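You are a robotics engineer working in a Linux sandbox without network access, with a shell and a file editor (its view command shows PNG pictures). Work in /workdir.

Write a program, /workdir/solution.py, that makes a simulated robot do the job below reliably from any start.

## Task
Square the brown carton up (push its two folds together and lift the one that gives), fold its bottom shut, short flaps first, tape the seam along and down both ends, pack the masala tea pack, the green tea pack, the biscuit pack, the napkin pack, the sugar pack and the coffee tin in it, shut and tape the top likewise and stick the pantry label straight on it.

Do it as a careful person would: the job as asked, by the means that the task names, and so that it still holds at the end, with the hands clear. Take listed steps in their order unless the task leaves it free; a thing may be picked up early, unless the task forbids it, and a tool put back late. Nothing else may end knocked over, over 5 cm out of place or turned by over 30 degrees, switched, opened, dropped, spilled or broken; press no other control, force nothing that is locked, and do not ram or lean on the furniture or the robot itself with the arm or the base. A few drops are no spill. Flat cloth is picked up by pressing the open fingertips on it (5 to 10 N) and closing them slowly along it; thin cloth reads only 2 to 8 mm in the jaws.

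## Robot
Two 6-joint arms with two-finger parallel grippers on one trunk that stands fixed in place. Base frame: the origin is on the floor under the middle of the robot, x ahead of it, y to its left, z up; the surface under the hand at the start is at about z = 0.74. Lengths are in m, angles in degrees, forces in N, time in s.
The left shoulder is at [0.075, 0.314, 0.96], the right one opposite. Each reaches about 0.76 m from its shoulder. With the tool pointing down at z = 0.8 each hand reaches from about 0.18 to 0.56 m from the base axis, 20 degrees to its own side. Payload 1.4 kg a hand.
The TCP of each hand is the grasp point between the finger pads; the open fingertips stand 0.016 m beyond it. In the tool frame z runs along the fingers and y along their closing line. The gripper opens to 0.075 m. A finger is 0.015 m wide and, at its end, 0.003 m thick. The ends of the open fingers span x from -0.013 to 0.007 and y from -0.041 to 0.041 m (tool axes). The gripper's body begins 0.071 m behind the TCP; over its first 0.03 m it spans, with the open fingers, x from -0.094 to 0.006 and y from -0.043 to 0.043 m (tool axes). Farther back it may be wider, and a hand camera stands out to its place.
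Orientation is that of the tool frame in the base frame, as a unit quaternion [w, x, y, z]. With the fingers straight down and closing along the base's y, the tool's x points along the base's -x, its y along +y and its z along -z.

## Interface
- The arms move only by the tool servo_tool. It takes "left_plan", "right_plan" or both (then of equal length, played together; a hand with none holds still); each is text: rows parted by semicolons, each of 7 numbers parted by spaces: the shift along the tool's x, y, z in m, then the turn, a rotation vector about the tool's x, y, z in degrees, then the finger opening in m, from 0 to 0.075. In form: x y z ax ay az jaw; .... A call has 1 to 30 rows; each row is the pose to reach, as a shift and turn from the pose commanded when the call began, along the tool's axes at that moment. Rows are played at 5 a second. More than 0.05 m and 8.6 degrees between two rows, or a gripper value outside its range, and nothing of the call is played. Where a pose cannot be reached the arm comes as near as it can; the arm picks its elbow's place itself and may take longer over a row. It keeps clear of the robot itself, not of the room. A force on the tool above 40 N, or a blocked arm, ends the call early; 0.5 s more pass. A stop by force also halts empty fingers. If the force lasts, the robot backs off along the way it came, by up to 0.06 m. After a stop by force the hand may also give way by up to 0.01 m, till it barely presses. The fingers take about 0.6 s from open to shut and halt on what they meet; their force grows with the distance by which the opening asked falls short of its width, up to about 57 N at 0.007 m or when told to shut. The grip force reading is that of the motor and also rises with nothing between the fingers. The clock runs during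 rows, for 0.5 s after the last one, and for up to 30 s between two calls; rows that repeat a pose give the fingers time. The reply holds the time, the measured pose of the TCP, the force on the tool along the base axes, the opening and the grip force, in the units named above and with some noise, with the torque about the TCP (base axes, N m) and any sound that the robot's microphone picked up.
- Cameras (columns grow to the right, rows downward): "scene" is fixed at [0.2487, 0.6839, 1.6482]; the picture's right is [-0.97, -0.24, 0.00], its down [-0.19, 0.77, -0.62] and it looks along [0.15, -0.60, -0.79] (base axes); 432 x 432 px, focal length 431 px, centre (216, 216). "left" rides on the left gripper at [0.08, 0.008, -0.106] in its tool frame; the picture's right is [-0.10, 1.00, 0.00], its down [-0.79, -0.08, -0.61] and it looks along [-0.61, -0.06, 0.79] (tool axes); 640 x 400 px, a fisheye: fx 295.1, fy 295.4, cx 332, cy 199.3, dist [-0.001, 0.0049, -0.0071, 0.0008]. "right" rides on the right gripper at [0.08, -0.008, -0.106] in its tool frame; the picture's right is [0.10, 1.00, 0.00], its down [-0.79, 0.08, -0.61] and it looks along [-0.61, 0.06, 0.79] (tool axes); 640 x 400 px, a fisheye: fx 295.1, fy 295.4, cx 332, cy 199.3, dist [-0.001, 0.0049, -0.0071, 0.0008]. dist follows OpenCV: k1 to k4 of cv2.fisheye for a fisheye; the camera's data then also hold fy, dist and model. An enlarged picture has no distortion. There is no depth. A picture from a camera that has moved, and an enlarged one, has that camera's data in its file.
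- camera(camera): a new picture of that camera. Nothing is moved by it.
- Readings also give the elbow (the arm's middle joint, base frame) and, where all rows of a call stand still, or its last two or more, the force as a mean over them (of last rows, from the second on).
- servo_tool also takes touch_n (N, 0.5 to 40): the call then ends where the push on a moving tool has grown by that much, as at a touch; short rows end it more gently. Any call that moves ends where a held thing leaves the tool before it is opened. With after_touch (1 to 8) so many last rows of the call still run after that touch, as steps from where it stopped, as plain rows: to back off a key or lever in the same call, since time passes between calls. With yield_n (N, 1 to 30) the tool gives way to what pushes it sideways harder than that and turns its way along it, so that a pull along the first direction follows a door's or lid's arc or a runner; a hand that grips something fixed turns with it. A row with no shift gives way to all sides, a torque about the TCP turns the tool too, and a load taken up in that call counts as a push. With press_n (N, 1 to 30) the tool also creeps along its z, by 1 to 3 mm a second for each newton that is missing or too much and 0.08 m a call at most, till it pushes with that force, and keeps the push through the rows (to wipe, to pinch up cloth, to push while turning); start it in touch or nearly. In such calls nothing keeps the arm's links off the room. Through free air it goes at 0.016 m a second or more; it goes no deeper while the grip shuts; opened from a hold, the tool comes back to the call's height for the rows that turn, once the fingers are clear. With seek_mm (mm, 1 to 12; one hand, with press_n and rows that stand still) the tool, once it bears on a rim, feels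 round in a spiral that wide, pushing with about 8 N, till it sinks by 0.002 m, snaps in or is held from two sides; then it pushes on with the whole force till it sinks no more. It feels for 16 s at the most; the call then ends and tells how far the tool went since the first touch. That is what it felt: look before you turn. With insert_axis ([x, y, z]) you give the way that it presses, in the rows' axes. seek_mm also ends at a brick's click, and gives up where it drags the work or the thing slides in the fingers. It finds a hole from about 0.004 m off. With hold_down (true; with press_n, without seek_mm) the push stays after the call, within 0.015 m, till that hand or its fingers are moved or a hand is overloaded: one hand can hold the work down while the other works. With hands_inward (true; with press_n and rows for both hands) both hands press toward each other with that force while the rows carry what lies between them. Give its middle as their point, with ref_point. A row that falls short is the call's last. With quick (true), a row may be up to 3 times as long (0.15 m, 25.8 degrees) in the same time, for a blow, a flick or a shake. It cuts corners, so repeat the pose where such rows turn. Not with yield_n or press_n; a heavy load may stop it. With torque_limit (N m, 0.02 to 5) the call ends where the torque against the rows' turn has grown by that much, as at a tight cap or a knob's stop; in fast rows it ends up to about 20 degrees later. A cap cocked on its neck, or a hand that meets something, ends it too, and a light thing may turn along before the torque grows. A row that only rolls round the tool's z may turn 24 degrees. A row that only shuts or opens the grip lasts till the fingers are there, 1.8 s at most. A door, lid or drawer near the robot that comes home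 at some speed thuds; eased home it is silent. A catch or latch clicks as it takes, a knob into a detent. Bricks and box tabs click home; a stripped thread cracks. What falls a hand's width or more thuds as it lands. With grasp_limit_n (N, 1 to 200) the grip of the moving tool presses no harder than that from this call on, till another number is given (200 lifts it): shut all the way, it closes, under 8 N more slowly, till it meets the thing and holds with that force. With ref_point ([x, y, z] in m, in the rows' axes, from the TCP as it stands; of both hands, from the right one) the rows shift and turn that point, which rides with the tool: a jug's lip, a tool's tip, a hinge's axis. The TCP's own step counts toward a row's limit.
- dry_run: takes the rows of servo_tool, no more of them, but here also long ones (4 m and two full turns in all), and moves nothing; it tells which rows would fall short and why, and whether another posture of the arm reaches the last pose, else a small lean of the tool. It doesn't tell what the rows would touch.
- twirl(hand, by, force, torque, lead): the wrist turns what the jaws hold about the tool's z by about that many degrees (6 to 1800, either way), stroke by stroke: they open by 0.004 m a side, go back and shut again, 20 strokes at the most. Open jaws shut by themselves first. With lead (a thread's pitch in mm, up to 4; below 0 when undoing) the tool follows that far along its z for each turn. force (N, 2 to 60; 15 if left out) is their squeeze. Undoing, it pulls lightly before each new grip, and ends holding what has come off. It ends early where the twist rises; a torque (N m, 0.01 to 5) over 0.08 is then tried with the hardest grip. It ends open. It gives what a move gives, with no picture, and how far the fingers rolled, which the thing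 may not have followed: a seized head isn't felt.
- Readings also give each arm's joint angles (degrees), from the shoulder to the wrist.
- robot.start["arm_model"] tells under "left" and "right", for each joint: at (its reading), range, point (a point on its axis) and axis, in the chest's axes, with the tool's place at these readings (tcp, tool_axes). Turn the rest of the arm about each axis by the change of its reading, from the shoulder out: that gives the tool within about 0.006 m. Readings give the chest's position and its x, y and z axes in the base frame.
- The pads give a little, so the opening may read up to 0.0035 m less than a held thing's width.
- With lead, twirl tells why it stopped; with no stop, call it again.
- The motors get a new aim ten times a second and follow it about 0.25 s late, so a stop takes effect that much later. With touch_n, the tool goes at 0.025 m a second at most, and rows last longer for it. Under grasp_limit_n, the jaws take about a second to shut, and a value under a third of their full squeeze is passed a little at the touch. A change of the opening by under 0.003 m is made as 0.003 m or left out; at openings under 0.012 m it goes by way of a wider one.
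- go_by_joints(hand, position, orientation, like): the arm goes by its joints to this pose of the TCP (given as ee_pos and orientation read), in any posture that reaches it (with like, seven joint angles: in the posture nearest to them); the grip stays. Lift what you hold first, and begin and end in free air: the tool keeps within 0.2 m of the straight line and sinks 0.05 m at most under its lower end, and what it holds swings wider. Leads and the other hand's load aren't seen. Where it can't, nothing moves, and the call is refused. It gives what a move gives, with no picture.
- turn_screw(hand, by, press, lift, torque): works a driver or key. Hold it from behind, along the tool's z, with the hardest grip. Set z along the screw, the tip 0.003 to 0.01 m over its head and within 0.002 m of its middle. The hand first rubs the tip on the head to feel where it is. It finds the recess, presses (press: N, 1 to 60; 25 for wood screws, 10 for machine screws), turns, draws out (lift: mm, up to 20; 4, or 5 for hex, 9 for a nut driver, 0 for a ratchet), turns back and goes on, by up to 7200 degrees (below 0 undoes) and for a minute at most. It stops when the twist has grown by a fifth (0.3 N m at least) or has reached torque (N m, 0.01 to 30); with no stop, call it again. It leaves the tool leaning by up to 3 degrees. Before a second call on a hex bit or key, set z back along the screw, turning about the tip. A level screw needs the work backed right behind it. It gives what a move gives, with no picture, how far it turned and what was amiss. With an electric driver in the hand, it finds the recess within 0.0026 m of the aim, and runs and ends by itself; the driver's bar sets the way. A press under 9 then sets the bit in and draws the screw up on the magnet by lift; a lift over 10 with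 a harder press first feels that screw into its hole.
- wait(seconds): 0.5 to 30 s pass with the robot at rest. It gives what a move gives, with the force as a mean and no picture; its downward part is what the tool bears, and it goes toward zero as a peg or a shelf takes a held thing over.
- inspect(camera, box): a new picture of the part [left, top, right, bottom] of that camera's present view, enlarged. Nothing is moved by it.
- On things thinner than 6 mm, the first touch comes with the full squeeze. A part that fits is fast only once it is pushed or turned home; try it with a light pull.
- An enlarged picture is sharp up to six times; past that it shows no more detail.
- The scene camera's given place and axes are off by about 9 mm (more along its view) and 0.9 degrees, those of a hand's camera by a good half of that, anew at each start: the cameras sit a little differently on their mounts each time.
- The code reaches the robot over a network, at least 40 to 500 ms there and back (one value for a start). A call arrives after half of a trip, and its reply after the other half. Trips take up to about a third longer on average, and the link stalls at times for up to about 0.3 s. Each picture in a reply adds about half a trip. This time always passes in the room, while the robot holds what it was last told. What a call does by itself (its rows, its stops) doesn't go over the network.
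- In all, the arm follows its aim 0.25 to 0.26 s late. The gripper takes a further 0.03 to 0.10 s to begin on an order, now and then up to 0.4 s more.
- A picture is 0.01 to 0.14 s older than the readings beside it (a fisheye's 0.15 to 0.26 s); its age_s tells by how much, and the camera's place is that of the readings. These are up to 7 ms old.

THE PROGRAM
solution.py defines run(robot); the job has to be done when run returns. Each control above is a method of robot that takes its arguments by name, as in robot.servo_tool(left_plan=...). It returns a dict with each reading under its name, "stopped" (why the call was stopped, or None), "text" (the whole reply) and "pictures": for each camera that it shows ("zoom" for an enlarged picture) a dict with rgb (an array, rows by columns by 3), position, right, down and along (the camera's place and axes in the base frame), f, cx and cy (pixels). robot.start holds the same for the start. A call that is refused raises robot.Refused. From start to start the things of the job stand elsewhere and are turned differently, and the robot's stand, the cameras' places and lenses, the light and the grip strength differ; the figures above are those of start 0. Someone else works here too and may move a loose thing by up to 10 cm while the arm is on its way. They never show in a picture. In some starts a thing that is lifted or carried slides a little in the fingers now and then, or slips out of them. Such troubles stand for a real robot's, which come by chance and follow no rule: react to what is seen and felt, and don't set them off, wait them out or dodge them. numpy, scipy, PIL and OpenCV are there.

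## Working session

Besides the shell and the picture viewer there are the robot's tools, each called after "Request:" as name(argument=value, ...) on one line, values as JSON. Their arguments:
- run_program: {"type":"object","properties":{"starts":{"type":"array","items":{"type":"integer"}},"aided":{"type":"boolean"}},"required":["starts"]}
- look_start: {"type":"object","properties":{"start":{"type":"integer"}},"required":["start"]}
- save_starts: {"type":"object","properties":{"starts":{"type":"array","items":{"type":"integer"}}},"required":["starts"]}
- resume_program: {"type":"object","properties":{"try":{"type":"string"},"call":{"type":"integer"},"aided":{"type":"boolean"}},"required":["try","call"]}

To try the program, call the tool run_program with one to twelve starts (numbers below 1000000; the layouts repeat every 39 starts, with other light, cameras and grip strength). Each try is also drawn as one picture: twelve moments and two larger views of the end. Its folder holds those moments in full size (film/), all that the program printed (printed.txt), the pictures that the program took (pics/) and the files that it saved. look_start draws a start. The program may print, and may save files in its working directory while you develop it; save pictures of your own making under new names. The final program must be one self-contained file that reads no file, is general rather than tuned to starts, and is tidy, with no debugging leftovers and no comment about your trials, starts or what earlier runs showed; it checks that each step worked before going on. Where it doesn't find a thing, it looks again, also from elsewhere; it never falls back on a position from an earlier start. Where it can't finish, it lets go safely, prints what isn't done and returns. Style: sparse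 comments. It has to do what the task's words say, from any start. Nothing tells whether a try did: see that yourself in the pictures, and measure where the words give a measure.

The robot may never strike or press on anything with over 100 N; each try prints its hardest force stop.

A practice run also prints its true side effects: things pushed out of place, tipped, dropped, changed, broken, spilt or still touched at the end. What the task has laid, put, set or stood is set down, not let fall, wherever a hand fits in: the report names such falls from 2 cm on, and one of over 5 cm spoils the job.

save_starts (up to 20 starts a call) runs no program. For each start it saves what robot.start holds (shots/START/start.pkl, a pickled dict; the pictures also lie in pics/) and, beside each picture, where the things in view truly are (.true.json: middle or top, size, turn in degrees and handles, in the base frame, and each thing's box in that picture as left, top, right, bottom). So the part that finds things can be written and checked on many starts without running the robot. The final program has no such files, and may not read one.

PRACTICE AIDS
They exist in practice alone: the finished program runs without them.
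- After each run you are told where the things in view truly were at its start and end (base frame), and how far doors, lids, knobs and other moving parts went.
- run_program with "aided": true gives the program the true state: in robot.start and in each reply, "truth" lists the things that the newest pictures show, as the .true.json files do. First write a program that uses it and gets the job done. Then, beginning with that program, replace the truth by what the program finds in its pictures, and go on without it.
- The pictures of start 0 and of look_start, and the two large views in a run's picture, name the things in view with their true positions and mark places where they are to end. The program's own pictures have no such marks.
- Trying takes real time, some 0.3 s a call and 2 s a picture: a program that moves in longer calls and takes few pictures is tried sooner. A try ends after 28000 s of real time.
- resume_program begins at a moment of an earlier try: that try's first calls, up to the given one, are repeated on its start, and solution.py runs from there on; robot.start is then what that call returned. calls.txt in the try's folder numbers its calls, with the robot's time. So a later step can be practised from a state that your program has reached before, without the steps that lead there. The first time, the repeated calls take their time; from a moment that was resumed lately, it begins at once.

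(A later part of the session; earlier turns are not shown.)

```bash
cd /workdir
cat tools/t_clear.py; sed -n 1,45p src/h_square.py; sed -n '/def make_room/,$p' src/h_square.py
```

```text
import sys,time; sys.path.insert(0,'/workdir/tools')
import lib
from lib import *
class Rb: start=S0
g=BaseRig(Rb)
log=[]
def pick(rig,S,n,h,way): log.append(f'{n[:3]}:{h[0]}{way[0]}/{way[2]}'); return True
def put(rig,S,n,h,grip,goal): S.goods[n]=goal
def drag(rig,S,n,h,R,goal): log.append(f'{n[:3]}:DRAG{h[0]}{np.linalg.norm(goal.p-S.goods[n].p):.2f}'); S.goods[n]=goal
def slide_sheet(rig,S,P): log.append(f'[sheet {P.p[:2].round(2)} {yaw_of(P):.0f}]'); S.sheet=P
lib.pick,lib.put,lib.drag,lib.slide_sheet=pick,put,drag,slide_sheet
def fake(s):
    T=truths(s); S=object.__new__(Scene); S.carton=None; S.sheet=carton0(s)
    S.goods={n:Pose(T[n]['centre'],rot(Z,T[n]['yaw'])) for n in GOODS}
    t=T['pantry label']; S.label=Pose(t['centre'],rot(Z,wrap(t['yaw']+90,180)))
    c=S.sheet@SHEET[0]; S.gun=flat((max(.39,S.sheet.p[0]+.03),c[:,1].min()-.08,10),GUN_HEIGHT)
    px=max(max(p.p[0] for p in S.goods.values())+.06,.63)
    S.fixed=[box_of(Pose([px,.09,TABLE],rot(Y,30)),block((0,-.225,0),(.1,.225,.3))),box_of(S.label,FEEDER)]
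    c=np.vstack([P@(CORNERS*h) for P,h in S.boxes()[2:]]); S.low,S.high=c[:,:2].min(0),c[:,:2].max(0); S.low[0]=max(S.low[0],.19); S.high[1]=max(S.high[1]+.03,.40)
    return S
def draw(S):
    im=np.full((300,400,3),255,np.uint8); px=lambda p:np.c_[(0.55-p[:,1])*400,(0.85-p[:,0])*400].astype(np.int32)
    for P,h in S.boxes(): cv2.polylines(im,[cv2.convexHull(px(P@(CORNERS*h)))],True,(0,0,0))
    for P,h in Zs: cv2.polylines(im,[cv2.convexHull(px(P@(CORNERS*h)))],True,(255,0,0))
    cv2.rectangle(im,*map(tuple,px(np.array([S.low,S.high])).tolist()),(0,0,255)); return im
bad=[]; Zs=[]; _c=lib.clear
def cl(g,S,z,*a,**k): Zs[:]=z; return _c(g,S,z,*a,**k)
lib.clear=cl
if __name__=='__main__':
  for s in (map(int,sys.argv[1:]) if sys.argv[1:] else range(39)):
    S=fake(s); log.clear(); t0=time.time()
    try: make_room(g,S)
    except Failed as e: log.append('FAIL '+str(e))
    if 'FAIL' in log[-1]: bad.append(draw(S))
    print(s,f'{time.time()-t0:.0f}s',' '.join(log[:14]),log[-1] if len(log)>14 else '')
  if bad: save(grid(bad,3))


def plan_stations(scene):
    """Where the flat carton is squared up, where the carton is worked on and where it is packed."""
    solid = scene.boxes('carton', *GOODS)
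    edge = np.array([(x, y, 0.01, 0) for x in np.linspace(-0.135, 0.135, 10) for y in np.linspace(-0.297, 0.127, 15)])
    poke = np.array([(x, -0.325, z, 0.015) for x in (-0.05, 0, 0.05, 0.09) for z in (0.02, 0.06)])

    def room(pose, balls):
        return gap(np.c_[pose @ balls[:, :3], balls[:, 3]], solid)

    least = min(room(scene.sheet, edge) - 0.002, 0.008)
    options = [flat((x, y, yaw), TABLE) for x in np.arange(0.34, 0.43, 0.01) for y in np.arange(-0.06, 0.07, 0.01) for yaw in (0, -8, 8)]
    options.sort(key=lambda p: abs(p.p[0] - max(0.36, scene.low[0] + 0.07)) + 0.5 * p.p[1] + abs(yaw_of(p)) / 300)
    for pose in options:
        if room(pose, edge) > 0.012 and room(pose, poke) > 0.012 and all(room(scene.sheet.toward(pose, t), edge) > least for t in (0.1, 0.25, 0.5, 0.75)):
            x = max(0.35, scene.low[0] + 0.1)
            return pose, flat((x, -0.03, 0), TABLE), flat((x - 0.02, 0.05, 0), TABLE)
    raise Failed('there is no room for the flat carton')


def slide_sheet(rig, scene, goal):
    """Both hands press their fingertips on the flat carton and slide it."""
    for _ in range(4):
        start = see_sheet(rig, scene)
        if np.linalg.norm(start.p - goal.p) < 0.014 and angle(start.R, goal.R) < 4:
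            return
        paths = {}
        for hand, y in (('left', 0.07), ('right', -0.2)):
            spot = vec(np.clip(0.38 - (start.p[0] + goal.p[0]) / 2, -0.09, 0.09), y, SHEET_TOP)
            points = [start.toward(goal, t) @ spot for t in np.linspace(0, 1, 6)]
            R = fingertip_on(rig, hand, points, scene.boxes('carton'))
            if R is None:
                raise Failed('the flat carton is out of reach')
            above = against(points[0] + 0.014 * Z, Z, R)
            rig.travel(hand, above.shifted(0.02 * Z), scene.boxes(), jaw=0.0)
            rig.move(**{hand: above}, speed=0.08)
            rig.touch(hand, -Z, 0.04)
            paths[hand] = [rig.pose(hand).shifted(p - points[0]) for p in points]
        rig.move(**{h: pressed_along(rig, h, paths[h], 5, 1.8) for h in HANDS}, speed=0.06)
        rig.move(**{h: [rig.pose(h), rig.pose(h).shifted(0.05 * Z)] for h in HANDS}, speed=0.08)
        scene.sheet = goal
    raise Failed('the flat carton could not be brought into place')


def make_room(rig, scene):
    """Clears the middle of the table and brings the flat carton there."""
    square, scene.bench, scene.stowage = plan_stations(scene)
    zones = [box_of(square, block((-0.145, -0.36, 0), (0.145, 0.14, 0))), box_of(square, block((-0.05, 0, 0), (0.07, 0.175, 0))),
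             (flat((0.4, scene.bench.p[1], 0), TABLE), vec(0.12, 0.15, 0)), (scene.stowage, vec(0.1, 0.14, 0))]
    zones += [(scene.bench @ flat((0, 0, yaw), 0), vec(0.07, 0.16, 0)) for yaw in (0, 45, 90, 135)]
    later = [(scene.stowage.shifted(0.093 * Z), vec(0.09, 0.13, 0.093))]
    sweep = [box_of(scene.sheet.toward(square, t), SHEET[0] * (1.06, 1.03, 1) + 0.004 * Y) for t in (0.1, 0.4, 0.7, 1)]
    clear(rig, scene, zones + sweep, later, urgent=sweep)
    slide_sheet(rig, scene, square)
    clear(rig, scene, zones, later)
```

```bash
cd /workdir && wc -l src/*.py exp/dev.py exp/dev2.py exp/e43.py && cat exp/e43.py && cat src/a_base.py src/b_motion.py
```

```text
   240 src/a_base.py
    42 src/a_view.py
   229 src/b_motion.py
   148 src/c_calibrate.py
   224 src/d_vision.py
    85 src/e_carton.py
   176 src/f_scene.py
   241 src/g_goods.py
   121 src/h_square.py
   159 src/i_turn.py
   140 src/j_flaps.py
   226 src/k_tape.py
    55 exp/dev.py
   132 exp/dev2.py
     6 exp/e43.py
  2224 total
def up(g,S):
    print(stand_up(g,S,S.bench)); see_carton(g,S,skews=(0,))
def strip(g,S):
    S.carton.skew=0.0; tape_end(g,S)
def run(robot):
    drive(robot,[('room',make_room),('square',square_up),('stands',up),('flaps',fold_flaps),('strip1',strip),('half',half_turn),('strip2',strip),('upright',turn_upright)])
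import functools
import itertools
import math

import cv2
import numpy as np
from scipy.linalg import block_diag
from scipy.optimize import least_squares
from scipy.sparse import coo_matrix
from scipy.sparse.csgraph import connected_components
from scipy.spatial.transform import Rotation

TABLE = 0.74
OPEN = 0.075
HANDS = ('left', 'right')
X, Y, Z = np.eye(3)
TIP = np.array([-0.003, 0, 0.016])


def vec(*a):
    return np.array(a, float)


def unit(v):
    return np.asarray(v, float) / np.linalg.norm(v)


def cross(a, b):
    return vec(a[1] * b[2] - a[2] * b[1], a[2] * b[0] - a[0] * b[2], a[0] * b[1] - a[1] * b[0])


def sind(a):
    return math.sin(math.radians(a))


def cosd(a):
    return math.cos(math.radians(a))


def rot(axis, degrees):
    return Rotation.from_rotvec(unit(axis) * math.radians(degrees)).as_matrix()


def rotvec(R):
    return Rotation.from_matrix(R).as_rotvec()


def from_rotvec(w):
    return Rotation.from_rotvec(w).as_matrix()


def angle(Ra, Rb):
    return math.degrees(np.linalg.norm(rotvec(Ra.T @ Rb)))


def frame(z, x=None, y=None):
    """Axes with the given z and, as nearly as possible, the given x or y."""
    z = unit(z)
    y = unit(cross(z, x)) if y is None else unit(y - z * (z @ y))
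    return np.column_stack([cross(y, z), y, z])


def leaned(azimuth=0.0, tilt=0.0, roll=0.0):
    """Fingers down, then tilted so that they point toward the azimuth."""
    return rot(Z, azimuth) @ rot(Y, -tilt) @ frame(-Z, x=-X) @ rot(Z, roll)


def skew(v):
    return np.cross(np.eye(3), np.asarray(v)[..., None, :])


def wrap(a, period=360.0):
    return (a + period / 2) % period - period / 2


class Pose:
    def __init__(self, p, R=None):
        self.p = np.array(p, float)
        self.R = np.eye(3) if R is None else np.array(R, float)

    def __matmul__(self, other):
        if isinstance(other, Pose):
            return Pose(self.p + self.R @ other.p, self.R @ other.R)
        return np.asarray(other, float) @ self.R.T + self.p

    def inv(self):
        return Pose(-self.R.T @ self.p, self.R.T)

    def shifted(self, d):
        return Pose(self.p + d, self.R)

    def toward(self, other, t):
        return Pose(self.p + t * (other.p - self.p), self.R @ from_rotvec(t * rotvec(self.R.T @ other.R)))

    def __repr__(self):
        return f'{np.round(self.p, 4).tolist()} x{np.round(self.R[:, 0], 2).tolist()} z{np.round(self.R[:, 2], 2).tolist()}'


class Arm:
    """Closed-form inverse kinematics, with the lengths taken from the robot's own arm model."""
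    USED = [0, 1, 3, 4, 5, 6]
    STIFFNESS = vec(80, 80, 80, 10, 10, 10)

    def __init__(self, model, chest):
        q = np.array(model['at'], float)[self.USED]
        self.lo, self.hi = np.array(model['range'], float)[self.USED].T
        p = np.array(model['point'], float)[self.USED] + chest
        a = np.array([unit(model['axis'][i]) for i in self.USED])
        tool = Pose(np.array(model['tcp']) + chest, frame(model['tool_axes'][2], x=model['tool_axes'][0]))
        wrist = p[4] + a[4] * ((p[5] - p[4]) @ a[4])
        self.side = -np.sign(a[0][2])
        self.base = vec(p[0][0], p[0][1], p[1][2])
        self.offset = np.linalg.norm(p[1] - self.base)
        self.upper, self.fore, self.link = (np.linalg.norm(d) for d in (p[2] - p[1], p[3] - p[2], wrist - p[3]))
        self.wrist = tool.inv() @ wrist
        self.crook = q[1] + q[2] - math.degrees(math.acos((p[3] - p[2])[2] / self.fore))
        self.zero, self.stand = np.zeros(6), Pose(0 * Z)

    def misread(self, q):
        """By how much the joints truly stand beyond their readings: zero errors, sag and play."""
        pose, points, axes = self.chain(q)
        torque = (axes * np.cross(pose @ vec(-0.035, 0, -0.11) - points, -6.9 * Z)).sum(1)
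        torque[1] += axes[1] @ cross(points[2] + points[3] - 2 * points[1], -14 * Z)
        return self.zero + vec(0, 0.05, 0.08, 0.27, 0.65, 0.5) * torque + vec(0, 0, 0, 0.04, 0.08, 0.1) * np.tanh(torque / 0.05)

    def true(self, read):
        q = self.solve(read)[0]
        return self.stand @ self.chain(q + self.misread(q))[0] @ self.chain(q)[0].inv() @ read

    def read(self, true):
        true = self.stand.inv() @ true
        q = self.solve(true)[0]
        return self.chain(q - self.misread(q))[0] @ self.chain(q)[0].inv() @ true

    def solve(self, pose):
        """Joint angles for a pose and their least distance from the limits (below 0: out of reach)."""
        w = pose @ self.wrist - self.base
        heading = math.atan2(w[1], w[0])
        c, s = math.cos(heading), math.sin(heading)
        x, _, z = (pose.R.T @ np.array([[c, -s, 0], [s, c, 0], [0, 0, 1]]))
        pitch = math.atan2(z[0], z[2]) % (2 * math.pi)
        yaw = math.asin(max(-1.0, min(1.0, z[1])))
        b = vec(-math.cos(pitch), 0, math.sin(pitch))
        roll = math.atan2(cross(x, -b) @ z, -x @ b)
        r = math.hypot(w[0], w[1]) - self.offset - self.link * math.sin(pitch)
        h = w[2] - self.link * math.cos(pitch)
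        k = (r * r + h * h - self.upper ** 2 - self.fore ** 2) / (2 * self.upper * self.fore)
        bend = math.acos(max(-1.0, min(1.0, k)))
        lift = math.atan2(r, h) - math.atan2(self.fore * math.sin(bend), self.upper + self.fore * math.cos(bend))
        q = np.degrees([-self.side * heading, lift, bend, pitch - lift - bend, self.side * yaw, self.side * roll])
        q += (0, 0, self.crook, -self.crook, 90, 0)
        return q, min((q - self.zero - self.lo).min(), (self.hi - q + self.zero).min(), 150 * (0.985 - k))

    def within(self, q, margin):
        return np.clip(q, self.lo + self.zero + margin, self.hi + self.zero - margin)

    def margin(self, *poses):
        return min(self.solve(p)[1] for p in poses)

    def nearest(self, pose):
        q, margin = self.solve(pose)
        return pose if margin > 2.5 else self.chain(self.within(np.maximum(q, (-999, -999, 25, -999, -999, -999)), 2.5))[0]

    def chain(self, q):
        """The tool's pose, the joints' places and their axes."""
        heading, lift, bend, wrist, yaw, roll = np.radians(q - (0, 0, self.crook, -self.crook, 90, 0))
        heading, yaw, roll = -self.side * heading, self.side * yaw, self.side * roll
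        r, n = vec(math.cos(heading), math.sin(heading), 0), vec(-math.sin(heading), math.cos(heading), 0)
        points = [self.base, self.base + self.offset * r]
        for pitch, length in ((lift, self.upper), (lift + bend, self.fore), (lift + bend + wrist, self.link)):
            a = math.sin(pitch) * r + math.cos(pitch) * Z
            points.append(points[-1] + length * a)
        b = cross(a, n)
        z = math.cos(yaw) * a + math.sin(yaw) * n
        R = frame(z, x=math.sin(roll) * cross(z, b) - math.cos(roll) * b)
        axes = [-self.side * Z, n, n, n, self.side * b, -self.side * z]
        return Pose(points[-1] - R @ self.wrist, R), np.array(points + points[-1:]), np.array(axes)

    def forward(self, q):
        """The tool's pose and the Jacobian (6 x 6, per radian, about the TCP)."""
        pose, points, axes = self.chain(q)
        return pose, np.vstack([np.cross(axes, pose.p - points).T, axes.T])

    def give(self, pose, direction):
        """How far the TCP yields for each newton in this direction."""
        J = self.forward(self.solve(pose)[0])[1][:3]
        return np.linalg.norm(J @ (direction @ J / self.STIFFNESS))

    def balls(self, q, shape):
        """Balls (x, y, z, radius) that cover the hand of this shape and the arm from the elbow on."""
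        pose, points, _ = self.chain(q)
        links = np.vstack([np.linspace(points[2], points[3], 6), np.linspace(points[3], points[4], 3)[1:]])
        return np.vstack([np.c_[pose @ shape[:, :3], shape[:, 3]], np.c_[links, np.full(len(links), 0.042)]])

    def braced(self, pose, loads):
        """The command under which the soft joints rest at this pose with these (point, force) loads on the hand."""
        q = self.solve(pose)[0]
        reached, J = self.forward(q)
        torque = sum(J.T @ np.r_[f, cross(p - pose.p, f)] for p, f in loads)
        bend = torque / self.STIFFNESS
        bend *= min(1.0, 0.08 / (np.linalg.norm(J[:3] @ bend) + 1e-9))
        return self.chain(q - np.degrees(bend))[0] @ reached.inv() @ pose


def finger_points(jaw):
    rows = [(0.016, -0.013, 0.003), (0.004, -0.022, 0.004), (-0.008, -0.033, 0.006), (-0.021, -0.045, 0.009),
            (-0.035, -0.060, 0.014), (-0.053, -0.100, 0.024)]
    return np.array([(x, s * (jaw / 2 + t * w), z) for z, back, t in rows for s in (1, -1)
                     for x, w in ((0.007, 1), ((0.007 + back) / 2, 1), (back, 0.4 if z < 0.01 else 1))])


FINGERS = finger_points(0.0)


def against(point, normal, R):
    """The pose in which the shut fingertips touch a face at this point."""
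    return Pose(point - R @ TIP - normal * ((FINGERS[:6] - TIP) @ R.T @ normal).min(), R)


@functools.lru_cache
def hand_shape(jaw):
    """Balls (x, y, z, radius) in the tool frame: fingers, rails, motor and camera."""
    fingers = finger_points(jaw)
    rails = [(x, y, -0.075, 0.016) for x in (-0.085, -0.06, -0.035, -0.009) for y in (-0.034, 0, 0.034)]
    motor = [(-0.044, 0, z, 0.032) for z in (-0.11, -0.14, -0.17, -0.195)]
    camera = [(0.02, 0, -0.115, 0.012), (0.05, 0, -0.125, 0.012), (0.085, 0, -0.12, 0.022)]
    return np.vstack([np.c_[fingers, np.zeros(len(fingers))], rails, motor, camera])


def gap(balls, boxes):
    """The least distance from balls to boxes, each given as (pose, half sizes)."""
    if not boxes:
        return 1.0
    p, R, half = (np.array(a) for a in zip(*[(pose.p, pose.R, size) for pose, size in boxes]))
    d = np.abs((balls[None, :, :3] - p[:, None]) @ R) - half[:, None]
    return (np.linalg.norm(np.maximum(d, 0), axis=2) + np.minimum(d.max(2), 0) - balls[:, 3]).min()


def gap_between(a, b):
    return (np.linalg.norm(a[:, None, :3] - b[None, :, :3], axis=2) - a[:, 3:] - b[:, 3]).min()


FRAME = [(Pose([0.5, 0, TABLE - 0.1]), vec(0.45, 1, 0.1)), (Pose([0.0, 0, 0.872]), vec(0.158, 0.45, 0.023)),
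         (Pose([-0.04, 0, 1.3]), vec(0.03, 0.04, 0.5))] + [(Pose([0.06, y, 0.95]), vec(0.05, 0.05, 0.06)) for y in (0.3, -0.3)]
SWEEP = np.radians([0.55, 0.55, 0.5, 0.28, 0.22, 0.11])


class Failed(Exception):
    pass


class Rig:
    """Both arms: keeps the commanded poses and turns waypoints into rows."""

    def __init__(self, robot):
        self.robot = robot
        self.last, self.ended = robot.start, None
        chest = np.array(robot.start['chest position'])
        self.arm = {h: Arm(robot.start['arm_model'][h], chest) for h in HANDS}
        self.given = {h: self.reading(h).inv() @ View(robot.start['pictures'][h]).pose for h in HANDS}
        self.mount = dict(self.given)
        self.sent = {h: self.reading(h) for h in HANDS}
        self.cmd = {h: self.pose(h) for h in HANDS}
        self.jaw = {h: min(OPEN, self.width(h)) for h in HANDS}
        self.load, self.weight, self.heard = dict.fromkeys(HANDS), dict.fromkeys(HANDS), ''
        self.feel()

    def feel(self):
        self.balls = {h: self.arm[h].balls(self.joints(h), self.shape(h)) for h in HANDS}

    def pose(self, hand):
        return self.arm[hand].true(self.reading(hand))

    def reading(self, hand):
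        w, x, y, z = self.last[hand + '_orientation']
        return Pose(self.last[hand + '_ee_pos'], Rotation.from_quat([x, y, z, w]).as_matrix())

    def joints(self, hand):
        return self.arm[hand].solve(self.pose(hand))[0]

    def width(self, hand):
        return self.last[hand + '_gripper_width']

    def force(self, hand):
        return np.array(self.last[hand + '_wrist_force'])

    def move(self, left=None, right=None, speed=0.15, spin=40.0, **options):
        """Each hand gets a list of waypoints: a pose, an opening, or (pose, opening). Both lists are played in step."""
        plans = {h: p if isinstance(p, list) else [p] for h, p in (('left', left), ('right', right)) if p is not None}
        rows = {h: [] for h in plans}
        at = {h: (self.cmd[h], self.jaw[h]) for h in plans}
        for k in range(max(len(p) for p in plans.values())):
            goal, n = {}, 1
            for h, plan in plans.items():
                w = plan[k] if k < len(plan) else None
                goal[h] = at[h] if w is None else w if isinstance(w, tuple) else (w, at[h][1]) if isinstance(w, Pose) else (at[h][0], w)
                n = max(n, np.linalg.norm(goal[h][0].p - at[h][0].p) / (0.2 * min(speed, 0.235)),
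                        angle(goal[h][0].R, at[h][0].R) / (0.2 * min(spin, 41.0)))
            n = math.ceil(n - 1e-6)
            for h in plans:
                (a, ja), (b, jb) = at[h], goal[h]
                rows[h] += [(self.bearing(h, a.toward(b, i / n)), ja + (jb - ja) * i / n) for i in range(1, n + 1)]
            at = goal
        rows = self.smoothed(rows)
        total = len(next(iter(rows.values())))
        size = math.ceil(total / math.ceil(total / 30))
        for first in range(0, total, size):
            if self.play({h: r[first:first + size] for h, r in rows.items()}, **options):
                return self.ended
        self.cmd.update({h: self.arm[h].nearest(at[h][0]) for h in plans})
        return None

    def bearing(self, hand, pose):
        """The nearest command within reach that brings the hand, with what it carries, to this pose."""
        arm, weight = self.arm[hand], self.weight[hand]
        return arm.nearest(pose if weight is None else arm.braced(pose, [(pose @ weight[0], -weight[1] * Z)]))

    def smoothed(self, rows):
        """Splits the steps that have grown too long where a pose was out of reach."""
        out = {h: [(self.arm[h].true(self.sent[h]), None)] for h in rows}
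        for step in zip(*rows.values()):
            ends = {h: (out[h][-1][0], *row) for h, row in zip(rows, step)}
            n = math.ceil(max(max(np.linalg.norm(b.p - a.p) / 0.048, angle(a.R, b.R) / 8.3, 0.1) for a, b, _ in ends.values()))
            for h, (a, b, jaw) in ends.items():
                out[h] += [(a.toward(b, i / n), jaw) for i in range(1, n + 1)]
        return {h: r[1:] for h, r in out.items()}

    def play(self, rows, **options):
        for h, part in rows.items():
            back = self.sent[h].inv()
            steps = [(back @ self.arm[h].read(pose), jaw) for pose, jaw in part]
            options[h + '_plan'] = '; '.join(
                ' '.join(f'{v:.5f}' for v in (*s.p, *np.degrees(rotvec(s.R)), min(max(jaw, 0), OPEN))) for s, jaw in steps)
        self.last = self.robot.servo_tool(**options)
        self.ended = self.last['stopped'] or next((f'{k}: {v}' for k, v in self.last.items() if 'out of reach' in k), None)
        self.heard += ' '.join(str(v) for k, v in self.last.items() if 'sound' in k or 'heard' in k)
        for h, part in rows.items():
            self.sent[h], self.jaw[h] = self.arm[h].read(part[-1][0]), part[-1][1]
            if self.ended:
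                self.rebase(h)
        self.feel()
        return self.ended

    def rebase(self, hand):
        self.cmd[hand], self.sent[hand] = self.pose(hand), self.reading(hand)

    def shape(self, hand, jaw=None):
        if self.load[hand] is None:
            return hand_shape(self.jaw[hand] if jaw is None else jaw)
        return np.vstack([hand_shape(round(self.width(hand), 3)), self.load[hand]])

    def room(self, hand, q, boxes, shape=None):
        """How far the arm at these joint angles stays from the boxes, the robot and the other arm."""
        other = HANDS[hand == 'left']
        balls = self.arm[hand].balls(q, self.shape(hand) if shape is None else shape)
        return min(gap(balls, boxes + FRAME), gap_between(balls, self.balls[other]) - 0.01)

    def clearance(self, hand, pose, boxes, jaw=0.0, tips=True):
        """The room that the hand has at this pose, or -1 out of reach. Its fingertips may be at the table."""
        q, reach = self.arm[hand].solve(pose)
        if reach < 4:
            return -1.0
        balls = self.arm[hand].balls(q, hand_shape(jaw))
        return min(gap(balls if tips else balls[18:], boxes), gap(balls[18:], FRAME))

    def route(self, hand, a, b, room, margin):
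        """Joint angles that lead from a to b and keep this margin, or less near the ends. Two trees grow toward each other."""
        arm, random = self.arm[hand], np.random.default_rng(0)
        ends = [(q, room(q) - 0.003) for q in (a, b)]

        def toward(p, q):
            t, length, last = 0.0, np.abs(q - p) @ SWEEP + 1e-9, p
            while last is not q:
                here = q if t >= 1 else p + t * (q - p)
                spare = room(here) - min(margin, *[least + 0.1 * np.abs(here - end) @ SWEEP for end, least in ends])
                if spare < 0:
                    break
                last, t = here, t + (spare + 0.008) / length
            return last

        def grow(tree, q):
            way = min(tree, key=lambda way: np.abs(way[-1] - q) @ SWEEP)
            tree.append(way + [toward(way[-1], q)])
            return tree[-1]

        if toward(a, b) is b:
            return [a, b]
        trees = [[[a]], [[b]]]
        for k in range(600):
            spread = 8 + k / 8
            q = arm.within(a + (b - a) * random.random() + spread * (random.normal(size=6) * (0.6, 0.7, 0.7, 1, 1, 1) - (0, 0.4, 0.3, 0, 0, 0)), 3)
            if q[2] < 35 or np.abs(arm.solve(arm.chain(q)[0])[0] - q).max() > 1:
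                continue
            first = grow(trees[k % 2], q)
            second = grow(trees[1 - k % 2], first[-1])
            if second[-1] is first[-1]:
                way = (first + second[-2::-1])[::1 - k % 2 * 2]
                for _ in range(2):
                    way = [p + t * (q - p) for p, q in zip(way, way[1:]) for t in (0, 1 / 3, 2 / 3)] + [b]
                    short = [way[0]]
                    while len(way) > 1:
                        way = way[next((i for i in range(len(way) - 1, 1, -1) if toward(way[0], way[i]) is way[i]), 1):]
                        short.append(way[0])
                    way = short
                return way
        return None

    def travel(self, hand, goal, boxes, jaw=None, speed=0.2, spin=40.0):
        """Goes to a pose by the joints, round whatever is in the way."""
        arm, jaw = self.arm[hand], self.jaw[hand] if jaw is None else jaw
        narrow = min(jaw, self.jaw[hand])
        shape = self.shape(hand, narrow)
        a, b = (arm.within(arm.solve(p)[0], 1) for p in (self.cmd[hand], goal))
        ways = (self.route(hand, a, b, lambda q: self.room(hand, q, boxes, shape), margin) for margin in (0.03, 0.02, 0.012))
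        way = next(filter(None, ways), None)
        if way is None:
            raise Failed(f'no free way for the {hand} hand')
        poses = []
        for p, q in zip(way, way[1:]):
            poses += [arm.chain(r)[0] for r in np.linspace(p, q, int(np.abs(q - p).max() / 7) + 2)[1:]]
            poses.append(poses[-1])
        self.move(**{hand: [(p, narrow) for p in poses[:-2] + [goal]] + [jaw] * (jaw > narrow)}, speed=speed, spin=spin)
        astray = np.linalg.norm(self.pose(hand).p - goal.p) > 0.007 or angle(self.pose(hand).R, goal.R) > 2.5
        if astray and not self.ended and self.load[hand] is None:
            self.rebase(hand)
            self.move(**{hand: goal}, speed=0.08)
        return self.ended

    def settle(self, hand, goal, weights=(1, 1, 1), within=0.002):
        """Makes up for friction and sag till the hand stands at the goal. Returns what it added to the command."""
        for _ in range(3):
            miss = (goal.p - self.pose(hand).p) * weights
            if np.linalg.norm(miss) < within or np.linalg.norm(self.cmd[hand].p + miss - goal.p) > 0.03:
                break
            self.move(**{hand: self.cmd[hand].shifted(0.9 * miss)}, speed=0.05)
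        return self.cmd[hand].p - goal.p

    def wait(self, seconds):
        self.last = self.robot.wait(seconds=seconds)

    def touch(self, hand, direction, reach, step=0.005):
        """Steps along a direction till the hand no longer follows. False if nothing was met."""
        start, stuck = self.cmd[hand], 0.0
        for k in range(1, round(reach / step) + 1):
            before = self.pose(hand).p
            self.move(**{hand: start.shifted(k * step * direction)}, speed=0.05)
            went = (self.pose(hand).p - before) @ direction
            stuck = stuck + step - went if went < 0.5 * step else 0.0
            if self.ended or stuck > 0.0065 and k > 2:
                return True
        return False

    def look(self, hand):
        view = View(self.robot.camera(camera=hand)['pictures'][hand])
        view.hand, view.jaw, view.read = hand, self.width(hand), view.pose @ self.given[hand].inv()
        return self.place(view)

    def place(self, view):
        """Gives a hand's picture the true pose of its camera and a mask of what the gripper leaves free."""
        mount = self.mount[view.hand]
        view.pose = self.arm[view.hand].true(view.read) @ mount
        rows, columns = np.indices(view.rgb.shape[:2])
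        hidden = (np.hypot(columns - view.c[0], rows - view.c[1]) > 308).astype(np.uint8)
        fingers = finger_points(view.jaw)
        body = [(x, y, z) for x in (-0.098, 0.008) for y in np.linspace(-0.05, 0.05, 5) for z in (-0.068, -0.085, -0.16)]
        for part in [np.vstack([fingers[s * fingers[:, 1] > 0], (0.008, s * (view.jaw / 2 + 0.032), -0.058)]) for s in (1, -1)] + [body]:
            cv2.fillConvexPoly(hidden, cv2.convexHull(np.round(view.project(part, mount)).astype(np.int32)), 1)
        view.free = cv2.dilate(hidden, np.ones((7, 7), np.uint8)) == 0
        return view
```

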